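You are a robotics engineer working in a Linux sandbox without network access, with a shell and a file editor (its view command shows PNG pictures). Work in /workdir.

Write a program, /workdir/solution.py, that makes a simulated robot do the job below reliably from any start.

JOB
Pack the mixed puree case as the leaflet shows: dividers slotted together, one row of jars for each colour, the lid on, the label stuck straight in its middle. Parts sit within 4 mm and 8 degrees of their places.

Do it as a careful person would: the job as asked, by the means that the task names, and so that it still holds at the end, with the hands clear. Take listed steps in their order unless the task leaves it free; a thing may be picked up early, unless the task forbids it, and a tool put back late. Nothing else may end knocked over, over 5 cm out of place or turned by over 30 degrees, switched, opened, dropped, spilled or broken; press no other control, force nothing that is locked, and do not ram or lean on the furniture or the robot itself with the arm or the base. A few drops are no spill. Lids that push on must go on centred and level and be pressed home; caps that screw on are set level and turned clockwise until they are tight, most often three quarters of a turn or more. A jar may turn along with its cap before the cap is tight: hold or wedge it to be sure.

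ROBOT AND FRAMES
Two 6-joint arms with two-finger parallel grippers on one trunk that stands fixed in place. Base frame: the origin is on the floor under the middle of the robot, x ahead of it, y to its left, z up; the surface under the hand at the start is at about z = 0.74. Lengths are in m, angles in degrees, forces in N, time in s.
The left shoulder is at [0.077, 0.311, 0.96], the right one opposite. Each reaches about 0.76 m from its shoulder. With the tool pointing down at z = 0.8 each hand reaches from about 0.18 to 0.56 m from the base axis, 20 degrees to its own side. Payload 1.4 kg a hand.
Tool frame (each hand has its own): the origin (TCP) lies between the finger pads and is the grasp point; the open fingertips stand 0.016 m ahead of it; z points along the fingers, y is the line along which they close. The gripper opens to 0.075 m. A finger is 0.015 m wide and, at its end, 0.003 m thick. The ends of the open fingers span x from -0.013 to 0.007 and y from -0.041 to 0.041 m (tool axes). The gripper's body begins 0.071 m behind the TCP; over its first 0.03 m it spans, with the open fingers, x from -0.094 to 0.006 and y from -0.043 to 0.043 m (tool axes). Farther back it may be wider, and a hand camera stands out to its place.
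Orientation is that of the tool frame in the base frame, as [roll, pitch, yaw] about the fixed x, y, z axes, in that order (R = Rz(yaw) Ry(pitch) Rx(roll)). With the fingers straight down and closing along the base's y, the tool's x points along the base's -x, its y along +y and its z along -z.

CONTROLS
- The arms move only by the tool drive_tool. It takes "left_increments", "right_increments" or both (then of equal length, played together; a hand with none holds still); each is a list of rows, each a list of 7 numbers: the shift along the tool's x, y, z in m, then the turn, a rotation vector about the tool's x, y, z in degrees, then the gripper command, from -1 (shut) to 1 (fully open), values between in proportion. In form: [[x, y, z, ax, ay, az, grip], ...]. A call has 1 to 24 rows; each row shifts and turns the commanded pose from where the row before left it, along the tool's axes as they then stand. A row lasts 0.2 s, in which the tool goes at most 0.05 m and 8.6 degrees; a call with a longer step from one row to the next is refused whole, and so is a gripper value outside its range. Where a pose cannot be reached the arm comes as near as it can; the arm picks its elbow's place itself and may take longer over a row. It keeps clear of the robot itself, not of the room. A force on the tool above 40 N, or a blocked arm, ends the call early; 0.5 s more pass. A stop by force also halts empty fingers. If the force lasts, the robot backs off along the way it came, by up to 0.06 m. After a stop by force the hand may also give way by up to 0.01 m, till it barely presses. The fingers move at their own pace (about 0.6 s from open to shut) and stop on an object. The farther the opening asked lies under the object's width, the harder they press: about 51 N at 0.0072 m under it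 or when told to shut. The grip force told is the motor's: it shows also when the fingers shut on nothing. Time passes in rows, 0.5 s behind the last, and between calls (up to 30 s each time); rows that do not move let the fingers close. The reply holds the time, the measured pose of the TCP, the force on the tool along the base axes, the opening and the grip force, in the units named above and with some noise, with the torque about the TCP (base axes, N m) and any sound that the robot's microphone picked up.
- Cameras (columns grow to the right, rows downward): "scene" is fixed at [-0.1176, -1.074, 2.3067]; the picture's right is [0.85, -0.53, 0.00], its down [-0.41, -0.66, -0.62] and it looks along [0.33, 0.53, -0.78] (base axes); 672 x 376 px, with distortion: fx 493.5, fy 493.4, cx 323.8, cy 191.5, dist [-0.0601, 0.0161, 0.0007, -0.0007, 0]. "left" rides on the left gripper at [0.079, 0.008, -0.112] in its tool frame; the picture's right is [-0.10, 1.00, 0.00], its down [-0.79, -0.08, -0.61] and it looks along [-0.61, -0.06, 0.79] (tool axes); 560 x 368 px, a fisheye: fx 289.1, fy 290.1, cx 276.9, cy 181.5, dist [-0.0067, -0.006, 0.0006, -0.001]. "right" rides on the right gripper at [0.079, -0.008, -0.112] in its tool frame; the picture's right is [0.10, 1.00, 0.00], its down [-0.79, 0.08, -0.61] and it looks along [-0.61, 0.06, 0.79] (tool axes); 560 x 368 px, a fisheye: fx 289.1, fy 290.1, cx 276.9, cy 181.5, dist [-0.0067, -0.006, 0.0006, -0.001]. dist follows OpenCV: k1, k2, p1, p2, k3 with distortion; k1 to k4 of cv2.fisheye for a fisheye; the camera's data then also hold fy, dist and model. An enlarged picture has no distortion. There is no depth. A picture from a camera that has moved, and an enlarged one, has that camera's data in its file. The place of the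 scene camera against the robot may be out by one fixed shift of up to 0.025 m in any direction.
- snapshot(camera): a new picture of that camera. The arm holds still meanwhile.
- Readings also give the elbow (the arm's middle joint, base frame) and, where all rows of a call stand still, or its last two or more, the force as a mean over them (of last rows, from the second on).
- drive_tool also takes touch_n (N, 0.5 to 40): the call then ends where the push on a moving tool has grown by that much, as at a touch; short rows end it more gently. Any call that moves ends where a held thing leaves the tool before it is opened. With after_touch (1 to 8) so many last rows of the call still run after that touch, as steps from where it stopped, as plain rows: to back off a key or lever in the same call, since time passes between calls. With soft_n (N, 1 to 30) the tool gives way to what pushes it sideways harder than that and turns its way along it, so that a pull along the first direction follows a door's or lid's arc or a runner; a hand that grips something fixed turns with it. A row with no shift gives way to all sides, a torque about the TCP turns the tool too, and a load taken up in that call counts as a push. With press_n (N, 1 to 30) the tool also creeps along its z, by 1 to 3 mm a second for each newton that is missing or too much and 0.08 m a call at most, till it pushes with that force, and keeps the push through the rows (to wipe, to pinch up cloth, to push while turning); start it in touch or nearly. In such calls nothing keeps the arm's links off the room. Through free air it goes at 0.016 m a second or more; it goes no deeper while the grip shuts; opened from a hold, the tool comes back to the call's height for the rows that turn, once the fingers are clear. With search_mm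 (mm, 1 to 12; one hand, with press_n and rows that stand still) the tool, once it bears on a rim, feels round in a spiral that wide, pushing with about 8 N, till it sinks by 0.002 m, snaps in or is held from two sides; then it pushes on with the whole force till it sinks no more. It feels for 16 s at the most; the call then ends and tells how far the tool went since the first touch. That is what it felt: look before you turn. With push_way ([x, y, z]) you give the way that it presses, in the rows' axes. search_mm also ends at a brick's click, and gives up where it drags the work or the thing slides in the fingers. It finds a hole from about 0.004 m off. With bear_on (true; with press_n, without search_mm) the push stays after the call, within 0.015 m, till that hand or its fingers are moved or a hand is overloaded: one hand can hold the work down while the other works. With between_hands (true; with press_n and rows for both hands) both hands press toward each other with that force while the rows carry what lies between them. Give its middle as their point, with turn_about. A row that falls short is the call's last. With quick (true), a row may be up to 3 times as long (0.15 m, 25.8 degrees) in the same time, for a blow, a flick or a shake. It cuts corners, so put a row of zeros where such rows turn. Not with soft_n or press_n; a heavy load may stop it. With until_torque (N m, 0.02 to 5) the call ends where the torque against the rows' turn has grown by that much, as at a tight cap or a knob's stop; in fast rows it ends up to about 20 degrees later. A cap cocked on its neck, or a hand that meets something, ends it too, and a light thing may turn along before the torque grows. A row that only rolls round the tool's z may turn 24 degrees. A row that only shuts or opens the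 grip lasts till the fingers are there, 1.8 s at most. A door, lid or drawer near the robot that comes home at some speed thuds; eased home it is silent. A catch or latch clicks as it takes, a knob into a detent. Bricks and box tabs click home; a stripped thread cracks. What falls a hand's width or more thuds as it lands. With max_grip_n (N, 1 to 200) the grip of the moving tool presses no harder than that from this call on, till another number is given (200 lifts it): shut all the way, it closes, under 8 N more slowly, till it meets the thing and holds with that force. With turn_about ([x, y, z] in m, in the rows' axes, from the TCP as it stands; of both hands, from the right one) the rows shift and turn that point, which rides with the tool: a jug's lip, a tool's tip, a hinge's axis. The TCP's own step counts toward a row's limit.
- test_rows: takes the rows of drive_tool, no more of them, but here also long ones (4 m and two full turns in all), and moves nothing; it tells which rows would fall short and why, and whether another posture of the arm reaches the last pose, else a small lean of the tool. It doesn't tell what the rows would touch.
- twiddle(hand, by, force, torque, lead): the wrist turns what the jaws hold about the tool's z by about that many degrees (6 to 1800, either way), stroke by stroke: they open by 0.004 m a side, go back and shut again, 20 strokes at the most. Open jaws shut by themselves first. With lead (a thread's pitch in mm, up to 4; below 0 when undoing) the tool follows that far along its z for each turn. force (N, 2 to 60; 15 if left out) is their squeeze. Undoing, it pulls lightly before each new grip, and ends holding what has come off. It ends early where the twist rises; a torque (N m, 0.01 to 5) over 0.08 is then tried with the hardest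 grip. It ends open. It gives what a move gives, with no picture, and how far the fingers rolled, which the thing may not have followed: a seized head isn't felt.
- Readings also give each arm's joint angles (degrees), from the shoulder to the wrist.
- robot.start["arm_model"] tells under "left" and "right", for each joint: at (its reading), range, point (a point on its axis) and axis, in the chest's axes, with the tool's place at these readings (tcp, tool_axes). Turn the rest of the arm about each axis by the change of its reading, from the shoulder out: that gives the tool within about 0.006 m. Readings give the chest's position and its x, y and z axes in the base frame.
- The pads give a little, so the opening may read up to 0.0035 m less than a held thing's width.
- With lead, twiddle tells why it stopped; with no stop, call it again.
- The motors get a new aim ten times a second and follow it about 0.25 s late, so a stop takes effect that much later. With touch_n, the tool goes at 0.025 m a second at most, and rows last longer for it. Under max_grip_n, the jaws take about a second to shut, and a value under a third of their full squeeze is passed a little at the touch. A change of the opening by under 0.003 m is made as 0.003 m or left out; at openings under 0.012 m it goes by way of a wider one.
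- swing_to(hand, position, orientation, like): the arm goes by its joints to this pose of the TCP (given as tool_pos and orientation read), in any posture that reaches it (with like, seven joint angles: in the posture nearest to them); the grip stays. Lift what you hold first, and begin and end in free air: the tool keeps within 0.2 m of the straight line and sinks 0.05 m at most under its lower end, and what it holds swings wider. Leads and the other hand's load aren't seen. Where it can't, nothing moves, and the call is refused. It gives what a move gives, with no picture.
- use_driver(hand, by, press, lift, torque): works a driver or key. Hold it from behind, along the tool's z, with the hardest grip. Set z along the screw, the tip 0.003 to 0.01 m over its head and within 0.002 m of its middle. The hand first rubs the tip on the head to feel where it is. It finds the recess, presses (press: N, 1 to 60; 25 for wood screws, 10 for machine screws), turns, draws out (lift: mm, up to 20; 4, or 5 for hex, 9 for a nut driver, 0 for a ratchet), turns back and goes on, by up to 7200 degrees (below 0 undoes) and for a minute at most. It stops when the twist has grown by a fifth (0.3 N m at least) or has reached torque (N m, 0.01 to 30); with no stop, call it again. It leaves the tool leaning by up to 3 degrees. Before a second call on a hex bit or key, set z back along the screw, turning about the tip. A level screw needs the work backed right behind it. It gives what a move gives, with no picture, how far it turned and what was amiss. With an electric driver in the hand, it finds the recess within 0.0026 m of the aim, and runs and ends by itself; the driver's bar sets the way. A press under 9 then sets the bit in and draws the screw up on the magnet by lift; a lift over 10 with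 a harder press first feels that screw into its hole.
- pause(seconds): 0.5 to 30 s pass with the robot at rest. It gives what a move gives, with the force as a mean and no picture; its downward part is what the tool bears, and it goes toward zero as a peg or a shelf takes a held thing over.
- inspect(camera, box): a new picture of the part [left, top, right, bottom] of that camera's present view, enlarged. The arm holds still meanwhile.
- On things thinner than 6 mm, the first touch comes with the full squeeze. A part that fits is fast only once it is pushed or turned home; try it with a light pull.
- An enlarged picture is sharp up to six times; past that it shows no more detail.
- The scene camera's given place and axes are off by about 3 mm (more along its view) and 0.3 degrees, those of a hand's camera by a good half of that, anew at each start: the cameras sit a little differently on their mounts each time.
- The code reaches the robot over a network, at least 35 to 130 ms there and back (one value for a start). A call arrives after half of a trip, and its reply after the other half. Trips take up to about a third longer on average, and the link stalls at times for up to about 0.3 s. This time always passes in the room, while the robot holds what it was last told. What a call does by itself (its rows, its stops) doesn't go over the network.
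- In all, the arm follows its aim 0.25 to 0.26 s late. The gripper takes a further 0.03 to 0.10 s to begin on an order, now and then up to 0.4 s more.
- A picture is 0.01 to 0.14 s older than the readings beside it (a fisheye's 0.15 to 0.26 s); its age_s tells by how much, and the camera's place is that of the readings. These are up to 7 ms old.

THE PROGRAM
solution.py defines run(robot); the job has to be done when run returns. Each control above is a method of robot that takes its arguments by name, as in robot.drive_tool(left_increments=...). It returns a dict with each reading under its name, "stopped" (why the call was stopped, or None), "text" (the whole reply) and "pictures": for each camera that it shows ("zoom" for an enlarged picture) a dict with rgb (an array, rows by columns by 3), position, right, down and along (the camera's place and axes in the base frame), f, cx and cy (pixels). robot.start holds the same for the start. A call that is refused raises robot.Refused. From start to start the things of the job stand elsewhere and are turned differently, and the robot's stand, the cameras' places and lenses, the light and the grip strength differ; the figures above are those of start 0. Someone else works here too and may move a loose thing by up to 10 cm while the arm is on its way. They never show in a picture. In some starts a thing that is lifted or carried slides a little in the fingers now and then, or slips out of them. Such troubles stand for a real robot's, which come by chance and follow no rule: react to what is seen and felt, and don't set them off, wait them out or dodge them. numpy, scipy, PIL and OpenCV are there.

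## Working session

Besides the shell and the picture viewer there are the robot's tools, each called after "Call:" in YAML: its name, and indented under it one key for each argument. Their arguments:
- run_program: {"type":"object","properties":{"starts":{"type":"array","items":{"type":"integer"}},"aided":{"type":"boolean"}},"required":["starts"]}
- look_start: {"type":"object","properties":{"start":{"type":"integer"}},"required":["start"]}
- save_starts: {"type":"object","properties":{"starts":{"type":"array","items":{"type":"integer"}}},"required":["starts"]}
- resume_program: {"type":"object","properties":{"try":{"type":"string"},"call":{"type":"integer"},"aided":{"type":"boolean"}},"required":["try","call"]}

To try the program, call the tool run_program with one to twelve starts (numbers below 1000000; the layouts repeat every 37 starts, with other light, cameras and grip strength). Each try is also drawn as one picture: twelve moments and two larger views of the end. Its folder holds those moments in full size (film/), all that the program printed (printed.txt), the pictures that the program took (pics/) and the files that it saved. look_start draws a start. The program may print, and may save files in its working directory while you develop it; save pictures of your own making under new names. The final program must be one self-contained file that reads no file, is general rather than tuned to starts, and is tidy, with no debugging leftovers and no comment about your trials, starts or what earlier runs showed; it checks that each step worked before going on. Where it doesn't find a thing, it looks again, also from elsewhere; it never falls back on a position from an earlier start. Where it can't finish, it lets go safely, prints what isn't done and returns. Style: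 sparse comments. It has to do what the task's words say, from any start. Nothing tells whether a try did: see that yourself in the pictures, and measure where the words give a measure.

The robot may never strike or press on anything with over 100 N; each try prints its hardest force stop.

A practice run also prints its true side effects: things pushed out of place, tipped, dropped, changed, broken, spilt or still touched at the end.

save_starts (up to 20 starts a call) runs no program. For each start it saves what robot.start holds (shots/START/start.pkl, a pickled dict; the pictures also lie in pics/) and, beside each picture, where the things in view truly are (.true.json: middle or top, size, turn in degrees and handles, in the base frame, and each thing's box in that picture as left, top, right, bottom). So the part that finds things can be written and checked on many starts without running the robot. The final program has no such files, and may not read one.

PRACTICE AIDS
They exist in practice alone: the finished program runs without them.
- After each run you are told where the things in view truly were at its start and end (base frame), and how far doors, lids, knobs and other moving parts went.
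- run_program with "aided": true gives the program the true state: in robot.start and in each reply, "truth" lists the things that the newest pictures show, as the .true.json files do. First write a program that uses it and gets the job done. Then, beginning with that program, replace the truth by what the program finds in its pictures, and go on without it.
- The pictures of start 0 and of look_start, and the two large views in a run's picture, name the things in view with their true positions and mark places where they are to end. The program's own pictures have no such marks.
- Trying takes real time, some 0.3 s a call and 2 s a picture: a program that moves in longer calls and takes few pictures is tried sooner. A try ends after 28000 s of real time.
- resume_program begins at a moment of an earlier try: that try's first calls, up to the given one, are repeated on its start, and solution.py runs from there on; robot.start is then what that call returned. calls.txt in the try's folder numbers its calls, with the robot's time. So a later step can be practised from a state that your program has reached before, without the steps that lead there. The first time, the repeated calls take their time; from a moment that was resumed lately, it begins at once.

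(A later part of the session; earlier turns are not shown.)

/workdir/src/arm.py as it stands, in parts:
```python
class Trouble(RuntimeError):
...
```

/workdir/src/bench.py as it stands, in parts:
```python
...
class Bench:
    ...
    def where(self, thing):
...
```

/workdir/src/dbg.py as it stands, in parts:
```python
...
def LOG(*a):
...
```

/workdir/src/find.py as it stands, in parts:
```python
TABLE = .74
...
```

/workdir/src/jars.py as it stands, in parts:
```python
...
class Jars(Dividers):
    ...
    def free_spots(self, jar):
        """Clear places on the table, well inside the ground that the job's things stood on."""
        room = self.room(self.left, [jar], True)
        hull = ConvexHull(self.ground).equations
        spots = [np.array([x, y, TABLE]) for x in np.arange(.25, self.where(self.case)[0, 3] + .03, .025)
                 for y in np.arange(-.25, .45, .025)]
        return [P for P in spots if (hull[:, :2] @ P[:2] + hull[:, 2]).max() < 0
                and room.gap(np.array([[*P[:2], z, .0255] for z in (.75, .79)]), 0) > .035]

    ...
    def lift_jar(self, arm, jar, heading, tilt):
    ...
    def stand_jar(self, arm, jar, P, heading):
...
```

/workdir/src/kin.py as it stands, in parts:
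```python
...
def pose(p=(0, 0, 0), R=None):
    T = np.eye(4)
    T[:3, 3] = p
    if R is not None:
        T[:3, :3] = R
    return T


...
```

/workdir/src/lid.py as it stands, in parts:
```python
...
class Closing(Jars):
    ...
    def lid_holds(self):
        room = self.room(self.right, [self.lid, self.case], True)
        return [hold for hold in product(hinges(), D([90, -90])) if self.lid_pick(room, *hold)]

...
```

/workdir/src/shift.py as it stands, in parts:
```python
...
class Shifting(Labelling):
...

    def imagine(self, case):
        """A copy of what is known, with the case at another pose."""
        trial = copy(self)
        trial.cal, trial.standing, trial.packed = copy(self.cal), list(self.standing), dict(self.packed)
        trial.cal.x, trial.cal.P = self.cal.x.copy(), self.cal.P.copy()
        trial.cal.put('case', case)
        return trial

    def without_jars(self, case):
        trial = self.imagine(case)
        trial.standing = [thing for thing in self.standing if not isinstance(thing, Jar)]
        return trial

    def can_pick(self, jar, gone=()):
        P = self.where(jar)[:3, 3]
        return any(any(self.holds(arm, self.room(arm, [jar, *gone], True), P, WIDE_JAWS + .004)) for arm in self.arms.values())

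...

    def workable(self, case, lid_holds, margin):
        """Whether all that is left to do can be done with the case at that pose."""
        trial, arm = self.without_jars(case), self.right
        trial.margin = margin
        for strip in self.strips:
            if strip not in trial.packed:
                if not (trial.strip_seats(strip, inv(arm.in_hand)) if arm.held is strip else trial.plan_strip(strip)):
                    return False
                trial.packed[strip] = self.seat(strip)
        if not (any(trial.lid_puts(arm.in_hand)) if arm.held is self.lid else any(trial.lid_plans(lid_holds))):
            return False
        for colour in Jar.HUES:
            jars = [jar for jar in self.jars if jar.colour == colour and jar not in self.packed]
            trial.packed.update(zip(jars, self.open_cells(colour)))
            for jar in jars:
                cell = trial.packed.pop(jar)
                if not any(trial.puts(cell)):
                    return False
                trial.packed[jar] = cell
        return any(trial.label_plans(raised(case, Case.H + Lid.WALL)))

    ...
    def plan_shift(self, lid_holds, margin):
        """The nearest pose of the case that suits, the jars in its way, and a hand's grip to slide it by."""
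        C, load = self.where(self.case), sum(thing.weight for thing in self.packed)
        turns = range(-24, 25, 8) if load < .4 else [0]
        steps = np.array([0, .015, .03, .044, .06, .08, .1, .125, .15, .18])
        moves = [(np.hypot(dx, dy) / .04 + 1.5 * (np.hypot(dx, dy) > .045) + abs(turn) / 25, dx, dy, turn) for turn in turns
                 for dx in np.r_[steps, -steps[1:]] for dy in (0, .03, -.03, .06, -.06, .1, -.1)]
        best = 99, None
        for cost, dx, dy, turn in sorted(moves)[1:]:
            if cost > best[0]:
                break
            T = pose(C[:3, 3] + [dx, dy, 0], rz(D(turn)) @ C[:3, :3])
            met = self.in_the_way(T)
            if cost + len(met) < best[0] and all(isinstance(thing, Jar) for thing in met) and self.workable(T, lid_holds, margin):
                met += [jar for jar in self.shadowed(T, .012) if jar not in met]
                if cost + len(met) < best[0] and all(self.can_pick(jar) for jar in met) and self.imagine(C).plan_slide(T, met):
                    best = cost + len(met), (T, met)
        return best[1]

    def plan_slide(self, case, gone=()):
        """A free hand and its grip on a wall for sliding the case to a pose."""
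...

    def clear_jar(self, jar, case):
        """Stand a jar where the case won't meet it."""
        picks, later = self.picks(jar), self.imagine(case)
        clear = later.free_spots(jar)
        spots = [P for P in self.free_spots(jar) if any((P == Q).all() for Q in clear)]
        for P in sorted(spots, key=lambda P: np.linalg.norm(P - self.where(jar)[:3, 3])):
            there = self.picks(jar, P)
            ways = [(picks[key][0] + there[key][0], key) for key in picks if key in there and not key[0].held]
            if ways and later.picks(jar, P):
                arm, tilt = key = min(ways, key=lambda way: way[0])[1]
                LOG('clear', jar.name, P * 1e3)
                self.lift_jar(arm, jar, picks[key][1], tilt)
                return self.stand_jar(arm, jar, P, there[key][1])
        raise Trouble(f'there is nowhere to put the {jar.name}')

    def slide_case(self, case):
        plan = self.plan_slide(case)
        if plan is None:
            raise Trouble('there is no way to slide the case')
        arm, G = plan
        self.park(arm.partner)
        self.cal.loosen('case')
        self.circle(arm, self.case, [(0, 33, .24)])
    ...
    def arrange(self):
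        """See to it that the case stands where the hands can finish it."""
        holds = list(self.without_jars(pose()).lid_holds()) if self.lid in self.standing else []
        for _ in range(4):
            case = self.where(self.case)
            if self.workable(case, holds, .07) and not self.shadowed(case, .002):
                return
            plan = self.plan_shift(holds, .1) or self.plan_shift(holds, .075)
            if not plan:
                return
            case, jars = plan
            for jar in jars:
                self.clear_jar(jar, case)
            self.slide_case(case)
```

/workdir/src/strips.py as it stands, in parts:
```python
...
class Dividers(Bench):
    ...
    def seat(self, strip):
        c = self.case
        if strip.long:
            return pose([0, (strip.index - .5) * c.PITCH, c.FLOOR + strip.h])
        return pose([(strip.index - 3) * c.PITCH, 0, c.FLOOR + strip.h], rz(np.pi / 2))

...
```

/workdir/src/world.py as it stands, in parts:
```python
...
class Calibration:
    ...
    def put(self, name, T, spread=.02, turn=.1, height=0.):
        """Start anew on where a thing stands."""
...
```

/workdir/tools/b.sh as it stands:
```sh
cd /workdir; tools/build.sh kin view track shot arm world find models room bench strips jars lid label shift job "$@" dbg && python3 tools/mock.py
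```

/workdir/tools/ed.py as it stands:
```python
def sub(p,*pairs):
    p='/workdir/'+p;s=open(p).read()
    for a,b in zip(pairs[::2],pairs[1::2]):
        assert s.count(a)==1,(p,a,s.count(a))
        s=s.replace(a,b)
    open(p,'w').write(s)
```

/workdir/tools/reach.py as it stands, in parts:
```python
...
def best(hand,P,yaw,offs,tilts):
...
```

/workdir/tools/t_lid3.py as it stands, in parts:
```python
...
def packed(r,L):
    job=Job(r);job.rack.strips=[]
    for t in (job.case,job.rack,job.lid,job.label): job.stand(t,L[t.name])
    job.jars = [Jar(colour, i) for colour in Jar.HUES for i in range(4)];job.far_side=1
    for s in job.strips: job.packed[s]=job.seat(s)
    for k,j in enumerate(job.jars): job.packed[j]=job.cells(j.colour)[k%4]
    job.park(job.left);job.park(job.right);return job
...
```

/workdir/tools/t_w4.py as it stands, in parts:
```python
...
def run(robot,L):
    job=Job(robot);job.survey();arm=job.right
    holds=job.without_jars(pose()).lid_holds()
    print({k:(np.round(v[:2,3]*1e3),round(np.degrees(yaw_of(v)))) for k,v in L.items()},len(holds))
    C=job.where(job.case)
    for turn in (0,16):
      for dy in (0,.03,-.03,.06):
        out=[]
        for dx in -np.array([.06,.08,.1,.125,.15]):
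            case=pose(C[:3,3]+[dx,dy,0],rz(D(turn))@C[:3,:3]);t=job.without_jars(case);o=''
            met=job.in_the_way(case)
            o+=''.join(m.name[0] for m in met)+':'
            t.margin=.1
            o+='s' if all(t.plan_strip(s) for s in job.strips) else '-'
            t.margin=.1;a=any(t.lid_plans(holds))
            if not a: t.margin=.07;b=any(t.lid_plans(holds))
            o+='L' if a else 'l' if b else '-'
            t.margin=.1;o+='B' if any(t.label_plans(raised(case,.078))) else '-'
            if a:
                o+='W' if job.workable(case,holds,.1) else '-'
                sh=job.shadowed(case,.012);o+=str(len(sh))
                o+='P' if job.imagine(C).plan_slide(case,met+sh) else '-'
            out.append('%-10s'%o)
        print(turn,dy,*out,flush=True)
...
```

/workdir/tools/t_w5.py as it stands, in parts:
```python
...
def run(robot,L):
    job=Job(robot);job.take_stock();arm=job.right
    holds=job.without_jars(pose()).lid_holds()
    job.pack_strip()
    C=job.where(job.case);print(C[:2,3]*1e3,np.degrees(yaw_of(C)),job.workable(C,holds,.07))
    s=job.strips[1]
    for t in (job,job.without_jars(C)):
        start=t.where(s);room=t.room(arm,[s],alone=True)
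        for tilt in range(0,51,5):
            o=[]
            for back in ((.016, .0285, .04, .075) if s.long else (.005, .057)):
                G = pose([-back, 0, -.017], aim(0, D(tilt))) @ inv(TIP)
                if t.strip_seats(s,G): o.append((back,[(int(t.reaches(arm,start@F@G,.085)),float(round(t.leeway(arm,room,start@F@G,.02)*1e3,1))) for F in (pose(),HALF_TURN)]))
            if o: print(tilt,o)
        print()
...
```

```bash
cd /workdir/tools; cat > e1.py <<'EOF'
from ed import sub
sub('src/shift.py', '''    def imagine(self, case):
        """A copy of what is known, with the case at another pose."""
        trial = copy(self)
        trial.cal, trial.standing, trial.packed = copy(self.cal), list(self.standing), dict(self.packed)
        trial.cal.x, trial.cal.P = self.cal.x.copy(), self.cal.P.copy()
        trial.cal.put('case', case)
        return trial

    def without_jars(self, case):
        trial = self.imagine(case)
        trial.standing = [thing for thing in self.standing if not isinstance(thing, Jar)]
        return trial
''', '''    def imagine(self, case, gone=()):
        """A copy of what is known, with the case at another pose and some things gone from the table."""
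        trial = copy(self)
        trial.cal, trial.packed = copy(self.cal), dict(self.packed)
        trial.standing = [thing for thing in self.standing if thing not in gone]
        trial.cal.x, trial.cal.P = self.cal.x.copy(), self.cal.P.copy()
        trial.cal.put('case', case)
        return trial
''', '''    def workable(self, case, lid_holds, margin):
        """Whether all that is left to do can be done with the case at that pose."""
        trial, arm = self.without_jars(case), self.right
''', '''    def workable(self, case, lid_holds, margin, gone=()):
        """Whether all that is left to do can be done with the case at that pose."""
        trial, arm = self.imagine(case, gone), self.right
''', '''                trial.packed[strip] = self.seat(strip)
        if not (any(''', '''                trial.packed[strip] = self.seat(strip)
        trial = trial.imagine(case, self.jars)
        if not (any(''', 'self.workable(T, lid_holds, margin):', 'self.workable(T, lid_holds, margin, met):',
'''                if cost + len(met) < best[0] and all(self.can_pick(jar) for jar in met) and self.imagine(C).plan_slide(T, met):
''', '''                if cost + len(met) < best[0] and self.plan_slide(T, met) and all(self.plan_clear(jar, T) for jar in met):
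''', '''    def clear_jar(self, jar, case):
        """Stand a jar where the case won't meet it."""
        picks, later = self.picks(jar), self.imagine(case)
        clear = later.free_spots(jar)
        spots = [P for P in self.free_spots(jar) if any((P == Q).all() for Q in clear)]
        for P in sorted(spots, key=lambda P: np.linalg.norm(P - self.where(jar)[:3, 3])):
''', '''    def plan_clear(self, jar, case):
        """A way to stand a jar where the case won't meet it: hand, tilt, heading, spot and heading there."""
        picks, later = self.picks(jar), self.imagine(case)
        clear = {tuple(P) for P in later.free_spots(jar)}
        spots = [P for P in self.free_spots(jar) if picks and tuple(P) in clear]
        for P in sorted(spots, key=lambda P: np.linalg.norm(P - self.where(jar)[:3, 3])):
''', '''                arm, tilt = key = min(ways, key=lambda way: way[0])[1]
                LOG('clear', jar.name, P * 1e3)
                self.lift_jar(arm, jar, picks[key][1], tilt)
                return self.stand_jar(arm, jar, P, there[key][1])
        raise Trouble(f'there is nowhere to put the {jar.name}')
''', '''                key = min(ways, key=lambda way: way[0])[1]
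                return *key, picks[key][1], P, there[key][1]
        return None

    def clear_jar(self, jar, case):
        plan = self.plan_clear(jar, case)
        if plan is None:
            raise Trouble(f'there is nowhere to put the {jar.name}')
        arm, tilt, heading, *there = plan
        LOG('clear', jar.name, there[0] * 1e3)
        self.lift_jar(arm, jar, heading, tilt)
        self.stand_jar(arm, jar, *there)
''', 'list(self.without_jars(pose()).lid_holds())', 'self.imagine(pose(), self.jars).lid_holds()')
sub('src/jars.py', '''        spots = [np.array([x, y, TABLE]) for x in np.arange(.25, self.where(self.case)[0, 3] + .03, .025)
                 for y in np.arange(-.25, .45, .025)]
''', '''        spots = [np.array([x, y, TABLE]) for x in np.arange(.25, .63, .025) for y in np.arange(-.45, .5, .025)]
''')
EOF
python3 e1.py; sed -i 's/job.without_jars(pose())/job.imagine(pose(),job.jars)/; s/job.without_jars(case)/job.imagine(case,job.jars)/' t_w*.py; cd ..; tools/b.sh x3; export OMP_NUM_THREADS=1 OPENBLAS_NUM_THREADS=1; (timeout 550 python3 tools/sim.py 13 15 > /tmp/s1.txt 2>&1 & timeout 550 python3 tools/sim.py 14 16 > /tmp/s2.txt 2>&1; wait); cat /tmp/s1.txt /tmp/s2.txt | sed 's/\(.\{220\}\).*\(.\{150\}\)/\1 ... \2/'
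```

```text
ok
Not done: orange jar 2, lid, label. Gave up because there is no way to bring the orange jar 2 to its cell.
13 [ 584. -188.] -97 ok | calls 748 pics 233 detours 2 drops [0, 0, 0, 0, 0, 0, 0, 18, 0, 0, 9] there is no way to bring the orange jar 2 to its cell there is no way to bring the orange jar 2 to its cell there is no way  ... cell there is no way to bring the orange jar 2 to its cell there is no way to bring the orange jar 2 to its cell slide right [0. 0.] -15 cleared 0 50s
15 [ 547. -121.] -93 ok | calls 729 pics 139 detours 0 drops [0, 9, 9, 6, 0, 0, 0, 0, 0, 0, 9, 9] slide right [ 0. 30.] 0 cleared 0 49s
14 [401. -51.] -88 ok | calls 741 pics 145 detours 0 drops [0, 0, 6, 0, 0, 0, 0, 0, 0, 0, 6, 3] slide right [15.  0.] 15 cleared 1 73s
16 [ 499. -131.] 94 ok | calls 757 pics 157 detours 0 drops [0, 0, 0, 9, 0, 0, 0, 0, 0, 0, 15, 9] there is no way to bring the green jar 4 to its cell slide right [15.  0.] 0 slide right [ 0. 30.] 0 cleared 0 60s
```

Call:
run_program:
  starts: [8,10,13,14]
  aided: true

```text
start 8: the program ran to its end; ended at 1483 s after 1033 calls; force stops 0; side effects: none; picture: runs/048_start8/film.png
truly, at the start (base frame, m): puree case middle [0.393, -0.03, 0.777], turned 162.0 degrees; long divider strip middle [0.296, -0.292, 0.772], turned -97.0 degrees; long divider strip middle [0.325, -0.296, 0.772], turned -97.0 degrees; short divider strip middle [0.355, -0.3, 0.773], turned -97.0 degrees; short divider strip middle [0.385, -0.303, 0.773], turned -97.0 degrees; short divider strip middle [0.415, -0.307, 0.773], turned -97.0 degrees; puree jar middle [0.606, 0.069, 0.774], turned -175.0 degrees; puree jar middle [0.389, 0.416, 0.774], turned 36.0 degrees; puree jar middle [0.308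, 0.316, 0.774], turned 92.0 degrees; puree jar middle [0.528, 0.213, 0.774], turned -130.0 degrees; puree jar middle [0.29, 0.406, 0.774], turned 36.0 degrees; puree jar middle [0.465, 0.543, 0.774], turned -11.0 degrees; puree jar middle [0.623, 0.21, 0.774], turned 10.0 degrees; puree jar middle [0.383, 0.152, 0.774], turned 33.0 degrees; puree jar middle [0.536, 0.441, 0.774], turned 39.0 degrees; puree jar middle [0.355, 0.507, 0.774], turned -159.0 degrees
truly, at the end (base frame, m): puree case middle [0.4, -0.033, 0.777], turned 162.0 degrees; case lid middle [0.401, -0.032, 0.804], turned -18.0 degrees; case label middle [0.399, -0.032, 0.818], turned 162.0 degrees; strip holder middle [0.358, -0.3, 0.752], turned -97.0 degrees; nozzle cap middle [0.402, 0.675, 0.749], turned -55.0 degrees; nozzle cap middle [0.332, 0.715, 0.749], turned -95.0 degrees; lid rest middle [0.568, -0.342, 0.767], turned -97.0 degrees; nozzle cap middle [0.402, 0.76, 0.749], turned -75.0 degrees; nozzle cap middle [0.332, 0.8, 0.749], turned -115.0 degrees

start 10: the program ran to its end; ended at 1723 s after 1008 calls; force stops 0; side effects: none; picture: runs/048_start10/film.png
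truly, at the start (base frame, m): puree case middle [0.467, -0.206, 0.777], turned -86.0 degrees; long divider strip middle [0.312, -0.507, 0.772], turned -88.0 degrees; long divider strip middle [0.342, -0.505, 0.772], turned -88.0 degrees; short divider strip middle [0.372, -0.504, 0.773], turned -88.0 degrees; short divider strip middle [0.402, -0.503, 0.773], turned -88.0 degrees; short divider strip middle [0.432, -0.502, 0.773], turned -88.0 degrees; puree jar middle [0.521, 0.223, 0.774], turned 87.0 degrees; puree jar middle [0.472, 0.025, 0.774], turned 53.0 degrees; puree jar middle [0.404, 0.147, 0.774], turned 16.0 degrees; puree jar middle [0.652, -0.031, 0.774], turned 97.0 degrees; puree jar middle [0.286, 0.358, 0.774], turned 160.0 degrees; puree jar middle [0.636, -0.178, 0.774], turned -7.0 degrees; puree jar middle [0.519, 0.304, 0.774], turned 12.0 degrees; puree jar middle [0.313, -0.216, 0.774], turned 9.0 degrees; puree jar middle [0.437, 0.403, 0.774], turned -128.0 degrees; puree jar middle [0.354, 0.232, 0.774], turned -43.0 degrees
truly, at the end (base frame, m): puree case middle [0.469, -0.208, 0.777], turned -87.0 degrees; long divider strip middle [0.497, -0.205, 0.77], turned 93.0 degrees; long divider strip middle [0.44, -0.209, 0.77], turned 93.0 degrees; short divider strip middle [0.472, -0.264, 0.769], turned 4.0 degrees; short divider strip middle [0.469, -0.208, 0.769], turned 3.0 degrees; short divider strip middle [0.465, -0.15, 0.769], turned 3.0 degrees; puree jar middle [0.408, -0.125, 0.778], turned 56.0 degrees; puree jar middle [0.412, -0.241, 0.778], turned 24.0 degrees; puree jar middle [0.418, -0.296, 0.778], turned -66.0 degrees; puree jar middle [0.41, -0.184, 0.778], turned 103.0 degrees; puree jar middle [0.465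, -0.122, 0.778], turned -2.0 degrees; puree jar middle [0.473, -0.293, 0.778], turned -78.0 degrees; puree jar middle [0.467, -0.18, 0.778], turned -38.0 degrees; puree jar middle [0.471, -0.237, 0.778], turned -1.0 degrees; puree jar middle [0.52, -0.119, 0.778], turned 164.0 degrees; puree jar middle [0.532, -0.291, 0.778], turned -133.0 degrees
Not done: lid, label. Gave up because the lid is not seen in the hand.

start 13: the program ran to its end; ended at 1437 s after 937 calls; force stops 0; side effects: case lid is still touched; picture: runs/048_start13/film.png
truly, at the start (base frame, m): puree case middle [0.584, -0.188, 0.777], turned -97.0 degrees; long divider strip middle [0.394, -0.468, 0.772], turned -86.0 degrees; long divider strip middle [0.424, -0.466, 0.772], turned -86.0 degrees; short divider strip middle [0.454, -0.464, 0.773], turned -86.0 degrees; short divider strip middle [0.484, -0.461, 0.773], turned -86.0 degrees; short divider strip middle [0.514, -0.459, 0.773], turned -86.0 degrees; puree jar middle [0.541, 0.273, 0.774], turned 27.0 degrees; puree jar middle [0.428, 0.363, 0.774], turned -132.0 degrees; puree jar middle [0.511, 0.099, 0.774], turned 173.0 degrees; puree jar middle [0.409, -0.258, 0.774], turned -125.0 degrees; puree jar middle [0.429, 0.235, 0.774], turned 24.0 degrees; puree jar middle [0.639, 0.189, 0.774], turned 114.0 degrees; puree jar middle [0.416, 0.15, 0.774], turned 80.0 degrees; puree jar middle [0.404, -0.03, 0.774], turned 144.0 degrees; puree jar middle [0.746, 0.341, 0.774], turned 53.0 degrees; puree jar middle [0.594, 0.075, 0.774], turned -173.0 degrees
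truly, at the end (base frame, m): puree case middle [0.554, -0.127, 0.777], turned -97.0 degrees; long divider strip middle [0.583, -0.13, 0.77], turned 83.0 degrees; long divider strip middle [0.526, -0.123, 0.77], turned 83.0 degrees; short divider strip middle [0.547, -0.183, 0.769], turned -8.0 degrees; short divider strip middle [0.554, -0.127, 0.769], turned -7.0 degrees; short divider strip middle [0.561, -0.07, 0.769], turned -7.0 degrees; puree jar middle [0.507, -0.034, 0.778], turned -18.0 degrees; puree jar middle [0.502, -0.091, 0.778], turned -154.0 degrees; puree jar middle [0.489, -0.205, 0.778], turned 83.0 degrees; puree jar middle [0.493, -0.146, 0.778], turned -122.0 degrees; puree jar middle [0.552, -0.154, 0.778], turned -31.0 degrees; puree jar middle [0.557, -0.096, 0.778], turned 69.0 degrees; puree jar middle [0.565, -0.041, 0.778], turned 75.0 degrees; puree jar middle [0.544, -0.212, 0.778], turned 174.0 degrees; puree jar middle [0.614, -0.107, 0.778], turned -5.0 degrees; puree jar middle [0.622, -0.049, 0.778], turned -152.0 degrees

start 14: the program ran to its end; ended at 1350 s after 729 calls; force stops 0; side effects: none; picture: runs/048_start14/film.png
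truly, at the start (base frame, m): puree case middle [0.401, -0.051, 0.777], turned -88.0 degrees; long divider strip middle [0.24, -0.299, 0.772], turned -100.0 degrees; long divider strip middle [0.269, -0.304, 0.772], turned -100.0 degrees; short divider strip middle [0.299, -0.309, 0.773], turned -100.0 degrees; short divider strip middle [0.328, -0.315, 0.773], turned -100.0 degrees; short divider strip middle [0.358, -0.32, 0.773], turned -100.0 degrees; puree jar middle [0.432, 0.235, 0.774], turned -135.0 degrees; puree jar middle [0.337, 0.394, 0.774], turned -156.0 degrees; puree jar middle [0.287, 0.53, 0.774], turned -69.0 degrees; puree jar middle [0.248, -0.021, 0.774], turned 36.0 degrees; puree jar middle [0.393, 0.506, 0.774], turned 81.0 degrees; puree jar middle [0.605, 0.104, 0.774], turned -173.0 degrees; puree jar middle [0.342, 0.314, 0.774], turned 10.0 degrees; puree jar middle [0.272, 0.166, 0.774], turned -146.0 degrees; puree jar middle [0.447, 0.347, 0.774], turned 121.0 degrees; puree jar middle [0.487, 0.491, 0.774], turned 0.0 degrees
truly, at the end (base frame, m): puree case middle [0.413, -0.055, 0.777], turned -97.0 degrees; long divider strip middle [0.44, -0.059, 0.77], turned 83.0 degrees; long divider strip middle [0.384, -0.053, 0.77], turned 83.0 degrees; short divider strip middle [0.406, -0.112, 0.769], turned 174.0 degrees; short divider strip middle [0.412, -0.056, 0.769], turned 174.0 degrees; short divider strip middle [0.419, 0.002, 0.769], turned 174.0 degrees; puree jar middle [0.432, 0.235, 0.774], turned -135.0 degrees; puree jar middle [0.337, 0.394, 0.774], turned -156.0 degrees; puree jar middle [0.287, 0.53, 0.774], turned -69.0 degrees; puree jar middle [0.248, -0.021, 0.774], turned 36.0 degrees; puree jar middle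 [0.417, 0.433, 0.774], turned 79.0 degrees; puree jar middle [0.605, 0.104, 0.774], turned -173.0 degrees; puree jar middle [0.342, 0.314, 0.774], turned 10.0 degrees; puree jar middle [0.272, 0.166, 0.774], turned -146.0 degrees; puree jar middle [0.474, -0.033, 0.778], turned 75.0 degrees; puree jar middle [0.467, -0.091, 0.778], turned -68.0 degrees
Not done: purple jar 4, green jar 1, green jar 2, green jar 3, green jar 4, orange jar 1, orange jar 2, orange jar 3, orange jar 4, lid, label. Gave up because a purple jar is not to be seen.
```

```bash
cd /workdir; for s in 8 10 13 14; do echo == $s; grep -E " (note|stopped|clear|laid) " runs/048_start$s/log.txt | cut -c1-170 | head -24; done; cat tools/pics.py
```

```text
== 8
#54/344 note caught purple jar 3 0.04877 [ 0. -1.]
#60/396 note caught purple jar 1 0.06861 [2. 2.]
#60/406 note caught purple jar 1 0.0686 [-0.6 -0.4]
#117/829 note lid plan (0.4565 -0.4384 0.7693|[0.  0.  8.5]) [90. 18. 12.]
#127/903 note label plan (0.6400 0.3507 0.8153|[  0.    0.  -91.6]) 1 [  8. -90.  29.]
#138/977 laid (0.0022 0.0012 0.0008|[-1.4  0.9  0. ])
#139/1032 laid (0.0024 0.0012 0.0006|[-0.7  0.6  0. ])
== 10
#56/343 note trouble the purple jar 4 is not where it was
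#111/677 note caught orange jar 4 0.0467 [0. 1.]
#111/688 note caught orange jar 4 0.04695 [ 0.4 -2.5]
#132/846 note lid plan (0.4792 -0.5627 0.7703|[ 0.   0.  41.1]) [90. 30. 18.]
#133/861 stopped right stopped in row 1 (right hand): the held thing left the tool; the commanded pose is now the measured one
#133/861 note trouble stopped in row 1 (right hand): the held thing left the tool; the commanded pose is now the measured one
#133/862 stopped right stopped in row 6 (right hand): the held thing left the tool; the commanded pose is now the measured one
#133/862 note trouble stopped in row 6 (right hand): the held thing left the tool; the commanded pose is now the measured one
#149/906 note lid plan (0.4917 -0.4816 0.7700|[  0.    0.  -29.2]) [-90.  30.  18.]
#152/925 note trouble the lid is not seen in the hand
#156/944 note trouble the lid is not seen in the hand
#160/963 note trouble the lid is not seen in the hand
#164/982 note trouble the lid is not seen in the hand
#168/1001 note trouble the lid is not seen in the hand
#168/1006 note lost lid stopped in row 22 (right hand): the held thing left the tool; the commanded pose is now the measured one
#168/1006 stopped right the lid slipped out
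#168/1006 note trouble the lid slipped out
== 13
#19/46 note slide right (0.5805 -0.1883 0.7400|[ 0.   0.  82.8]) (0.5508 -0.1283 0.7400|[ 0.   0.  82.8]) (0.1165 0.0711 0.0736|[180.  40.  90.])
#75/460 note trouble the purple jar 3 is not where it was
#145/915 note lid plan (0.5474 -0.3703 0.7692|[  0.    0.  -15.3]) [-90.  18.  12.]
== 14
#19/45 note slide left (0.4023 -0.0542 0.7400|[ 0.  0. 92.]) (0.4171 -0.0547 0.7400|[ 0.  0. 84.]) (0.0111 0.0860 0.0736|[180.  40.  -0.])
#63/397 note lost purple jar 1 stopped in row 9 (right hand): the held thing left the tool; the commanded pose is now the measured one
#63/397 stopped right the purple jar 1 slipped out
#63/397 note trouble the purple jar 1 slipped out
#83/476 note trouble a purple jar is not to be seen
#97/511 note trouble a purple jar is not to be seen
#111/545 note trouble a purple jar is not to be seen
#131/591 note trouble a purple jar is not to be seen
#151/637 note trouble a purple jar is not to be seen
#171/683 note trouble a purple jar is not to be seen
#191/729 note trouble a purple jar is not to be seen
"""pics.py cols scale RUN k k [RUN k ...]  (k = the #index of the log)"""
from t_label import *
ims=[]
for k in sys.argv[3:]:
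    if 'start' in k: L=pickle.load(open('/workdir/runs/'+k+'/log.pkl','rb'))['log'];continue
    im=np.array(L[int(k)-1]['pic']['rgb']).copy();cv2.putText(im,k,(5,25),0,.9,(255,255,0),2);ims.append(im)
grid(ims,int(sys.argv[1]),scale=float(sys.argv[2]))
```

```bash
cd /workdir; sed -n '/lid plan/,$p' runs/048_start10/log.txt | grep -vE " (text \[\]|state)" | cut -c1-200 | head -60; echo; sed -n '/lid plan/,$p' runs/048_start13/log.txt | grep -vE " (text \[\]|state)"| cut -c1-200 | head -60; cat runs/048_start13/printed.txt | tail -20; tail -5 runs/048_start13/calls.txt | cut -c1-300
```

```text
#132/846 note lid plan (0.4792 -0.5627 0.7703|[ 0.   0.  41.1]) [90. 30. 18.]
#133/850 check right lid n147/160 odd0.9 d[-0.4  0.3  0.5] [-0.  -0.1 -0. ]
#133/861 text ['stopped in row 1 (right hand): the held thing left the tool; the commanded pose is now the measured one']
#133/861 stopped right stopped in row 1 (right hand): the held thing left the tool; the commanded pose is now the measured one
#133/861 note trouble stopped in row 1 (right hand): the held thing left the tool; the commanded pose is now the measured one
#133/862 text ['stopped in row 6 (right hand): the held thing left the tool; the commanded pose is now the measured one']
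#133/862 stopped right stopped in row 6 (right hand): the held thing left the tool; the commanded pose is now the measured one
#133/862 note trouble stopped in row 6 (right hand): the held thing left the tool; the commanded pose is now the measured one
#134/868 check right case n97/97 odd0.7 d[-0.8 -0.  -0.5] [ 0.   0.  -0.1]
#135/870 check right case n96/96 odd1.6 d[ 1.3 -0.5 -0. ] [-0.  -0.   0.2]
#141/886 check left case n123/123 odd0.6 d[ 0.5 -0.3  0.3] [0.  0.  0.1]
#142/888 check left case n116/117 odd1.6 d[-0.3  1.6  0.1] [ 0.1  0.1 -0.1]
#147/901 cap purple jar 1 n25/40 odd1.0 d[-1.8  0.6  0.3] [-0. -0.  0.] 1 1
#147/901 cap purple jar 1 n25/48 odd0.6 d[-0.9 -0.4  0.5] [ 0. -0.  0.] 1 1
#147/901 cap purple jar 1 n46/48 odd0.7 d[ 0.3 -0.7  0.8] [-0.  0. -0.] 1 1
#147/901 cap purple jar 1 n46/48 odd0.4 d[0.1 0.3 0.5] [-0.  0. -0.] 1 1
#147/901 cap purple jar 2 n27/40 odd0.3 d[0.4 0.3 0.1] [-0.  0.  0.] 1 1
#147/901 cap purple jar 2 n25/37 odd0.5 d[0.5 0.9 0. ] [-0.  0.  0.] 0.8854 0.6042
#147/901 cap purple jar 2 n33/48 odd0.3 d[-0.2  0.3  0.4] [-0.  0.  0.] 1 1
#147/901 cap purple jar 2 n30/48 odd0.5 d[ 1.1 -0.1  0. ] [-0.  0.  0.] 1 1
#147/901 cap purple jar 3 n22/48 odd0.8 d[-1.5  0.4 -0.1] [-0. -0.  0.] 1 1
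#147/901 cap purple jar 3 n23/48 odd0.4 d[-0.6 -0.2  0.2] [ 0. -0.  0.] 1 1
#147/901 cap purple jar 3 n23/48 odd0.5 d[ 0.6 -0.5  0.5] [ 0.  0. -0.] 1 1
#147/901 cap purple jar 3 n32/48 odd0.5 d[-0.7  0.6  0.4] [-0.  0.  0.] 1 1
#147/901 cap purple jar 4 n25/30 odd0.9 d[-1.8 -0.3 -0. ] [-0. -0. -0.] 1 0.625
#147/901 cap purple jar 4 n25/48 odd0.2 d[-0.3  0.2  0.1] [-0. -0.  0.] 1 1
#147/901 cap purple jar 4 n23/48 odd0.6 d[ 1.1  0.3 -0.1] [-0.  0.  0.] 1 1
#147/901 cap purple jar 4 n21/48 odd0.5 d[ 0.4  0.8 -0.4] [-0.  0.  0.] 1 1
#147/901 cap green jar 1 n23/48 odd0.9 d[-0.1  1.7 -0.2] [-0.  0.  0.] 1 1
#147/901 cap green jar 1 n23/48 odd0.5 d[0.1 0.9 0.2] [-0.  0.  0.] 1 1
#147/901 cap green jar 1 n40/48 odd0.3 d[0.1 0.4 0.4] [-0.  0.  0.] 1 1
#147/901 cap green jar 1 n38/47 odd0.7 d[-0.1  1.3 -0.1] [-0.  0.  0.] 1 1
#147/901 cap green jar 2 n26/48 odd1.0 d[-1.9  0.6  0.2] [-0. -0.  0.] 1 1
#147/901 cap green jar 2 n22/48 odd0.5 d[-0.9 -0.3  0.3] [ 0. -0.  0.] 1 1
#147/901 cap green jar 2 n35/48 odd0.7 d[ 0.2 -0.9  0.8] [ 0.  0. -0.] 1 1
#147/901 cap green jar 2 n33/48 odd0.3 d[0.3 0.2 0.4] [-0.  0. -0.] 1 1
#147/901 cap green jar 3 n28/48 odd0.9 d[-1.7  0.5 -0.1] [-0. -0.  0.] 1 1
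#147/901 cap green jar 3 n23/48 odd0.4 d[-0.9 -0.1  0.1] [ 0. -0.  0.] 1 1
#147/901 cap green jar 3 n23/48 odd0.6 d[ 0.6 -0.7  0.6] [ 0.  0. -0.] 1 1
#147/901 cap green jar 3 n26/48 odd0.5 d[-0.3  0.9  0.3] [-0.  0. -0.] 0.9973 1
#147/901 cap green jar 4 n24/48 odd0.3 d[-0.4 -0.2  0.2] [ 0. -0. -0.] 1 1
#147/901 cap green jar 4 n29/48 odd1.1 d[ 1.8 -1.1  0.6] [0. 0. 0.] 1 1
#147/901 cap green jar 4 n23/48 odd0.7 d[ 1.3 -0.1  0.4] [-0.  0.  0.] 1 1
#147/901 cap orange jar 1 n22/37 odd1.3 d[-0.6 -2.2  0.9] [ 0. -0. -0.] 1 1
#147/901 cap orange jar 1 n29/37 odd0.6 d[ 0.2 -1.1  0.3] [0. 0. 0.] 1 0.8542
#147/901 cap orange jar 1 n34/48 odd0.4 d[ 0.2 -0.1  0.5] [-0.  0.  0.] 1 1
#147/901 cap orange jar 2 n17/43 odd1.5 d[-1.9  2.4  0. ] [-0. -0.  0.] 1 1
#147/901 cap orange jar 2 n18/42 odd0.4 d[0.9 0.1 0.2] [-0.  0. -0.] 1 1
#147/901 cap orange jar 2 n35/48 odd0.9 d[-0.6  1.1  1. ] [-0.  0.  0.] 1 1
#147/901 cap orange jar 2 n26/48 odd0.3 d[0.1 0.6 0.2] [-0.  0.  0.] 1 1
#147/901 cap orange jar 3 n22/48 odd0.9 d[-1.1  1.3 -0.1] [-0. -0.  0.] 1 1
#147/901 cap orange jar 3 n24/48 odd0.8 d[-1.5 -0.   0.1] [-0. -0.  0.] 1 1
#147/901 cap orange jar 3 n27/48 odd0.7 d[-0.5  0.9  0.7] [-0.  0.  0.] 1 1
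#147/901 cap orange jar 3 n27/48 odd1.1 d[-0.9  1.9  0.4] [-0.  0.  0.] 0.9528 1
#147/901 cap orange jar 4 n20/48 odd0.4 d[-0.8 -0.1  0.1] [ 0. -0. -0.] 1 1
#147/901 cap orange jar 4 n25/48 odd0.7 d[0.9 0.5 0.6] [-0. -0.  0.] 1 1
#147/901 cap orange jar 4 n24/42 odd0.5 d[ 0.4 -0.8  0.4] [-0.  0.  0.] 0.9956 1
#147/901 cap orange jar 4 n20/32 odd0.8 d[-0.1 -0.9  1. ] [ 0. -0. -0.] 0.7657 0.7917
#148/904 check right lid n131/192 odd3.9 d[  0.  -13.7   2.1] [-0.1  0.   5.1]
#149/906 check right lid n110/165 odd1.0 d[-0.  -0.9  0.4] [-0.  0. -0.]

#145/915 note lid plan (0.5474 -0.3703 0.7692|[  0.    0.  -15.3]) [-90.  18.  12.]
#146/919 check right lid n100/104 odd1.4 d[-1.3 -0.2  0.8] [-0.1  0.  -0.1]
#147/934 check left case n60/60 odd0.3 d[ 0.8  0.1 -0.1] [ 0.  -0.  -0.1]
#148/937 watch lid n113/115 odd1.9 d[ 7.  -5.1  0. ] [-0.5 -2.5  1.7]
#148/937 Traceback (most recent call last):
  File "solution.py", line 2480, in run
    try: _run(Counted(robot))
         ~~~~^^^^^^^^^^^^^^^^
  File "solution.py", line 2411, in run
    why = job.work()
  File "solution.py", line 2386, in work
    why = why and self.attempt(self.take_stock) or self.attempt(self.next_step())
                                                   ~~~~~~~~~~~~^^^^^^^^^^^^^^^^^^
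  File "solution.py", line 2375, in attempt
    step()
    ~~~~^^
  File "solution.py", line 1953, in close_case
    self.put_lid()
    ~~~~~~~~~~~~^^
  File "solution.py", line 1896, in put_lid
    if not self.check(shot, self.case, .5, cover) and not self.troubles:
           ~~~~~~~~~~^^^^^^^^^^^^^^^^^^^^^^^^^^^^
  File "solution.py", line 1330, in check
    fit = fit_thing(shot, thing, T, 2 * cov, self.room(shot.arm, [thing], True) if isinstance(thing, Jar) else cover)
  File "solution.py", line 969, in fit_thing
    fit = track(shot, T, E, thing.maps(shot), shot.free, cov, thing.strong, thing.noise, thing.slack)
  File "solution.py", line 219, in track
    got = profiles(view, T, E, maps, free, 1)
  File "solution.py", line 190, in profiles
    seen = (uv > 2).all(1) & (uv < [view.w - 3, view.h - 3]).all(1) & (sample(free, uv) > .99)
                                                                       ~~~~~~^^^^^^^^^^
  File "solution.py", line 161, in sample
    out = cv2.remap(img, flat, None, cv2.INTER_LINEAR, borderMode=cv2.BORDER_REPLICATE)
cv2.error: OpenCV(4.12.0) /io/opencv/modules/imgproc/src/imgwarp.cpp:1703: error: (-215:Assertion failed) !_map1.empty() in function 'remap'



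933 1425.2 s drive_tool
934 1425.3 s snapshot
935 1434.8 s drive_tool
936 1437.1 s drive_tool
937 1437.2 s snapshot
```

```bash
cd /workdir; sed -n '/^#149\/906/,$p' runs/048_start10/log.txt | grep -vE " (text \[\]|state|cap)" | cut -c1-200 | head -16; cd tools; python3 pics.py 3 .8 048_start13 147 148 048_start10 133 149 150 152; cat ../src/track.py ../src/world.py
```

```text
#149/906 check right lid n110/165 odd1.0 d[-0.  -0.9  0.4] [-0.  0. -0.]
#149/906 note lid plan (0.4917 -0.4816 0.7700|[  0.    0.  -29.2]) [-90.  30.  18.]
#150/910 check right lid n85/125 odd0.8 d[-0.1  0.   0.9] [-0.1  0.  -0. ]
#151/922 check left case n98/98 odd0.4 d[-0.2 -0.6 -0.1] [ 0. -0.  0.]
#152/925 watch lid None
#152/925 note trouble the lid is not seen in the hand
#153/933 check left case n123/123 odd0.5 d[ 0.7 -1.   0.4] [0.  0.  0.1]
#154/935 check left case n121/121 odd1.9 d[-0.9  1.8  0.1] [ 0.1  0.1 -0.2]
#155/941 check left case n95/95 odd0.4 d[-0.7  0.5 -0. ] [ 0. -0. -0.]
#156/944 watch lid n35/114 odd1.2 d[-4.3  0.3  3.9] [ 0.1 -0.6 -1.5]
#156/944 note trouble the lid is not seen in the hand
#157/952 check left case n119/119 odd0.3 d[ 0.9 -0.8  0.1] [0.  0.  0.1]
#158/954 check left case n123/123 odd1.5 d[-0.9  1.4  0.1] [ 0.   0.1 -0.1]
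#159/960 check left case n93/93 odd0.3 d[-0.2 -0.1 -0.1] [-0. -0. -0.]
#160/963 watch lid n53/135 odd4.3 d[-3.2  0.5  3.1] [ -1.3 -12.6  -0. ]
#160/963 note trouble the lid is not seen in the hand


def sample(img, uv):
    uv = np.asarray(uv, np.float32)
    flat = uv.reshape(-1, 2)
    pad = -len(flat) % 512
    flat = np.concatenate([flat, np.zeros((pad, 2), np.float32)]).reshape(-1, 512, 2)
    out = cv2.remap(img, flat, None, cv2.INTER_LINEAR, borderMode=cv2.BORDER_REPLICATE)
    out = out.reshape(-1, *img.shape[2:])
    return out[:len(out) - pad].reshape(*uv.shape[:-1], *img.shape[2:])


def edge(a, b, side, channel=0, width=0., step=.005):
    """Samples on a line: point, tangent, the way to the brighter side, channel, ridge width."""
    a, b = np.asarray(a, float), np.asarray(b, float)
    n = max(2, int(np.linalg.norm(b - a) / step))
    P = a + (b - a) * ((np.arange(n) + .5) / n)[:, None]
    rest = np.r_[(b - a) / np.linalg.norm(b - a), side, channel, width]
    return np.c_[P, np.tile(rest, (n, 1))]


def nudge(T, d):
    """Shift and turn a pose in its own frame."""
    return T @ pose(d[:3], rotmat(d[3:]))


def profiles(view, T, E, maps, free, reach):
    """Edge strength across each visible sample, and how a change of pose moves the sample."""
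    P = E[:, :3]
    uv = view.project(apply(T, P))
    along = view.project(apply(T, P + 1e-4 * E[:, 3:6])) - uv
    across = view.project(apply(T, P + 1e-4 * E[:, 6:9])) - uv
    along /= np.linalg.norm(along, axis=1, keepdims=True) + 1e-12
    normal = np.c_[-along[:, 1], along[:, 0]]
    scale = (normal * across).sum(1)
    normal *= np.where(scale < 0, -1, 1)[:, None]
    seen = (uv > 2).all(1) & (uv < [view.w - 3, view.h - 3]).all(1) & (sample(free, uv) > .99)
    seen &= apply(T, P)[:, 2] > .01
    E, P, uv, along, normal, scale = E[seen], P[seen], uv[seen], along[seen], normal[seen], abs(scale[seen])
    if len(E) < 4:
        return None
    offs = np.arange(-reach, reach + .1, .5)
    grid = uv[:, None] + offs[None, :, None] * normal[:, None]
    half = np.maximum(E[:, 10] * scale * 5e3, np.where(E[:, 10] > 0, .9, 0))[:, None, None] * normal[:, None]
    score = np.zeros(grid.shape[:2])
    for c, img in enumerate(maps):
        m = E[:, 9] == c
        if not m.any():
            continue
        n, t = normal[m, None], 1.5 * along[m, None]

        def rise(g):
            return sum(sample(img, g + n + k * t) - sample(img, g - n + k * t) for k in (-1, 0, 1)) / 3
        up, down = rise(grid[m] - half[m]), -rise(grid[m] + half[m])
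        ridge = np.sqrt(np.maximum(up, 0) * np.maximum(down, 0))
        score[m] = np.where(E[m, 10:] > 0, ridge, up)
    score *= sample(free, grid) > .99
    J = np.stack([((view.project(apply(nudge(T, d), P)) - uv) * normal).sum(1) for d in np.eye(6) * 1e-5], 1) / 1e-5
    return np.maximum(score, 0), J, seen


def track(view, T, E, maps, free, cov, strong=.25, noise=1., slack=1.):
    """Fit a model's pose in the camera to the picture's edges, given its likely pose and spread."""
    rng = np.random.default_rng(0)
    L = np.linalg.cholesky(cov + 1e-12 * np.eye(6))
    got = profiles(view, T, E, maps, free, 1)
    if got is None:
        return None
    spread = np.percentile(np.linalg.norm(got[1] @ L, axis=1), 80)
    reach = int(np.clip(3 * spread, 4, 40))
    z = np.zeros(6)
    if reach > 4:
        score, J, _ = profiles(view, T, E, maps, free, reach)
        score = np.minimum(score / strong, 1.5).astype(np.float32)
        pick = slice(None, None, max(1, len(J) // 120))
        score, A = score[pick], 2 * (J @ L)[pick]
        Z = rng.normal(size=(2500, 6)) * 1.3
        for blur in (reach / 8, reach / 12, reach / 18, 1., .7, .5):
            blur = max(blur, .5)
            soft = cv2.dilate(score, np.ones((1, 2 * int(blur * 1.5) + 1), np.uint8))
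            soft = np.pad(cv2.GaussianBlur(soft, (0, 1), 2 * blur), ((0, 0), (1, 1)))
            at = np.clip(np.rint(Z @ A.T).astype(int) + 2 * reach + 1, 0, 4 * reach + 2)
            value = soft[np.arange(len(A)), at].mean(1) - .004 * (Z ** 2).sum(1)
            best = Z[np.argsort(-value)[:50]]
            z = best[0]
            stir = np.linalg.cholesky(np.linalg.inv(A.T @ A / len(A) / (2 * blur) ** 2 * 6 + 4 * np.eye(6)))
            Z = np.r_[best, best[rng.integers(50, size=1500)] + rng.normal(size=(1500, 6)) @ stir.T]
    d = L @ z
    for reach, tol in ((4, 1.5), (3, 1.), (2, .7), (2, .7)):
        got = profiles(view, nudge(T, d), E, maps, free, reach + 1)
        if got is None:
            return None
        score, J, seen = got
        offs = np.arange(-reach - 1, reach + 1.1, .5)
        k = np.argmax((score * np.exp(-.5 * (offs / (1.5 * reach)) ** 2))[:, 1:-1], 1) + 1
        i = np.arange(len(k))
        for _ in range(2):
            k = np.clip(k + (score[i, k + 1] > score[i, k]) - 1 * (score[i, k - 1] > score[i, k]), 1, len(offs) - 2)
        a, b, c = score[i, k - 1], score[i, k], score[i, k + 1]
        miss = offs[k] + np.clip(.25 * (a - c) / np.minimum(a - 2 * b + c, -1e-9), -.5, .5)
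        clear = np.clip(b / strong * 2 - .6, 0, 1) * (b >= np.maximum(a, c))
        A, z0 = J @ L, np.linalg.solve(L, d)
        dz = np.zeros(6)
        for _ in range(5):
            w = clear / (1 + ((miss - A @ dz) / tol / slack) ** 2) ** 2 / noise ** 2
            H = A.T @ (w[:, None] * A) + np.eye(6)
            dz = np.linalg.solve(H, A.T @ (w * miss) - z0)
        d = L @ (z0 + dz)
    miss = miss - A @ dz
    good = np.zeros(len(E), bool)
    good[seen] = (clear > .5) & (abs(miss) < slack)
    info = J.T @ (w[:, None] * J)
    return {'T': nudge(T, d), 'info': info, 'pull': np.linalg.solve(info + 1e-3 * np.eye(6), J.T @ (w * miss)),
            'cov': L @ np.linalg.inv(H) @ L.T, 'good': good, 'seen': seen, 'shift': d, 'miss': miss,
            'share': good.sum() / seen.sum(), 'count': int(good.sum()), 'odd': np.linalg.norm(z0 + dz)}


def seen_from(T, spread):
    """The spread of a pose T in its own axes, given that of the frame which carries it."""
    R, p = T[:3, :3].T, T[:3, 3]
    A = np.block([[R, -R @ np.cross(np.eye(3), p)], [np.zeros((3, 3)), R]])
    return A @ spread @ A.T


class Calibration:
    """One filter over both arms' hidden errors and the places of the things they look at."""
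    JITTER = np.diag([.0004] * 3 + [.0012] * 3) ** 2

    def __init__(self, arms):
        self.arms = arms
        self.slots = {'left': 0, 'right': 18}
        spread = [.01] * 3 + [.012, .025, .008] + [.008, .015, .015, .045, .025, .01] + [.003] * 3 + [.005, .005, .04]
        self.x = np.zeros(36)
        self.P = np.diag(spread * 2) ** 2
        for hand in arms:
            for p in ([.35, .1, .85], [.35, .5, .85], [.5, .3, .85]):
                q = ik(hand, pose(np.multiply(p, [1, SIDE[hand], 1]), aim(0, .2)))[0]
                H = self.slopes(lambda x: true_tool(hand, q, self.errors(hand, x)), self.own(hand))[:3]
                self.P -= self.P @ H.T @ np.linalg.solve(H @ self.P @ H.T + np.eye(3) * .012 ** 2, H @ self.P)

    def own(self, hand):
        return list(range(self.slots[hand], self.slots[hand] + 18))

    def errors(self, hand, x):
        return x[self.slots[hand]:self.slots[hand] + 18]

    def slopes(self, f, which, x=None):
        x = self.x if x is None else x
        T, H = f(x), np.zeros((6, len(x)))
        for i in which:
            y = x.copy()
            y[i] += 1e-5
            M = inv(T) @ f(y)
            H[:, i] = np.r_[M[:3, 3], M[2, 1], M[0, 2], M[1, 0]] / 1e-5
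        return H

    def put(self, name, T, spread=.02, turn=.1, height=0.):
        """Start anew on where a thing stands."""
        if name not in self.slots:
            self.slots[name] = len(self.x)
            self.x = np.r_[self.x, np.zeros(4)]
            self.P = np.pad(self.P, (0, 4))
        i = self.slots[name]
        self.x[i:i + 4] = *T[:3, 3], np.arctan2(T[1, 0], T[0, 0])
        self.P[i:i + 4] = self.P[:, i:i + 4] = 0
        self.P[i:i + 4, i:i + 4] = np.diag([spread, spread, height + 1e-5, turn]) ** 2

    def loosen(self, name, spread=.002, turn=.015):
        i = self.slots[name]
        self.P[i:i + 4, i:i + 4] += np.diag([spread, spread, 0, turn]) ** 2

    def place(self, name, x=None):
        x = self.x if x is None else x
        i = self.slots[name]
        return pose(x[i:i + 3], rz(x[i + 3]))

    def relative(self, shot, name):
        def f(x):
            return inv(true_tool(shot.hand, shot.link, self.errors(shot.hand, x)) @ shot.mount) @ self.place(name, x)
        return f, self.own(shot.hand) + list(range(self.slots[name], self.slots[name] + 4))

    def expect(self, shot, name):
        f, which = self.relative(shot, name)
        H, T = self.slopes(f, which), f(self.x)
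        return T, H @ self.P @ H.T + seen_from(T, self.JITTER)

    def learn(self, shot, name, fit):
        f, which = self.relative(shot, name)
        seen = fit['T']
        noise = np.linalg.inv(fit['info'] + 1e-3 * np.eye(6)) + seen_from(seen, self.JITTER)
        x = self.x.copy()
        for _ in range(3):
            H = self.slopes(f, which, x)
            gain = self.P @ H.T @ np.linalg.inv(H @ self.P @ H.T + noise)
            x = self.x + gain @ (difference(f(x), seen) + fit['pull'] + H @ (x - self.x))
        self.x = x
        self.P = self.P - gain @ H @ self.P
        self.P = (self.P + self.P.T) / 2
        own = self.own(shot.hand)
        self.P[own, own] += np.array([5e-5] * 3 + [1.5e-4] * 9 + [5e-5] * 3 + [1.5e-4] * 3) ** 2
        for hand, arm in self.arms.items():
            arm.err = self.errors(hand, x)
```

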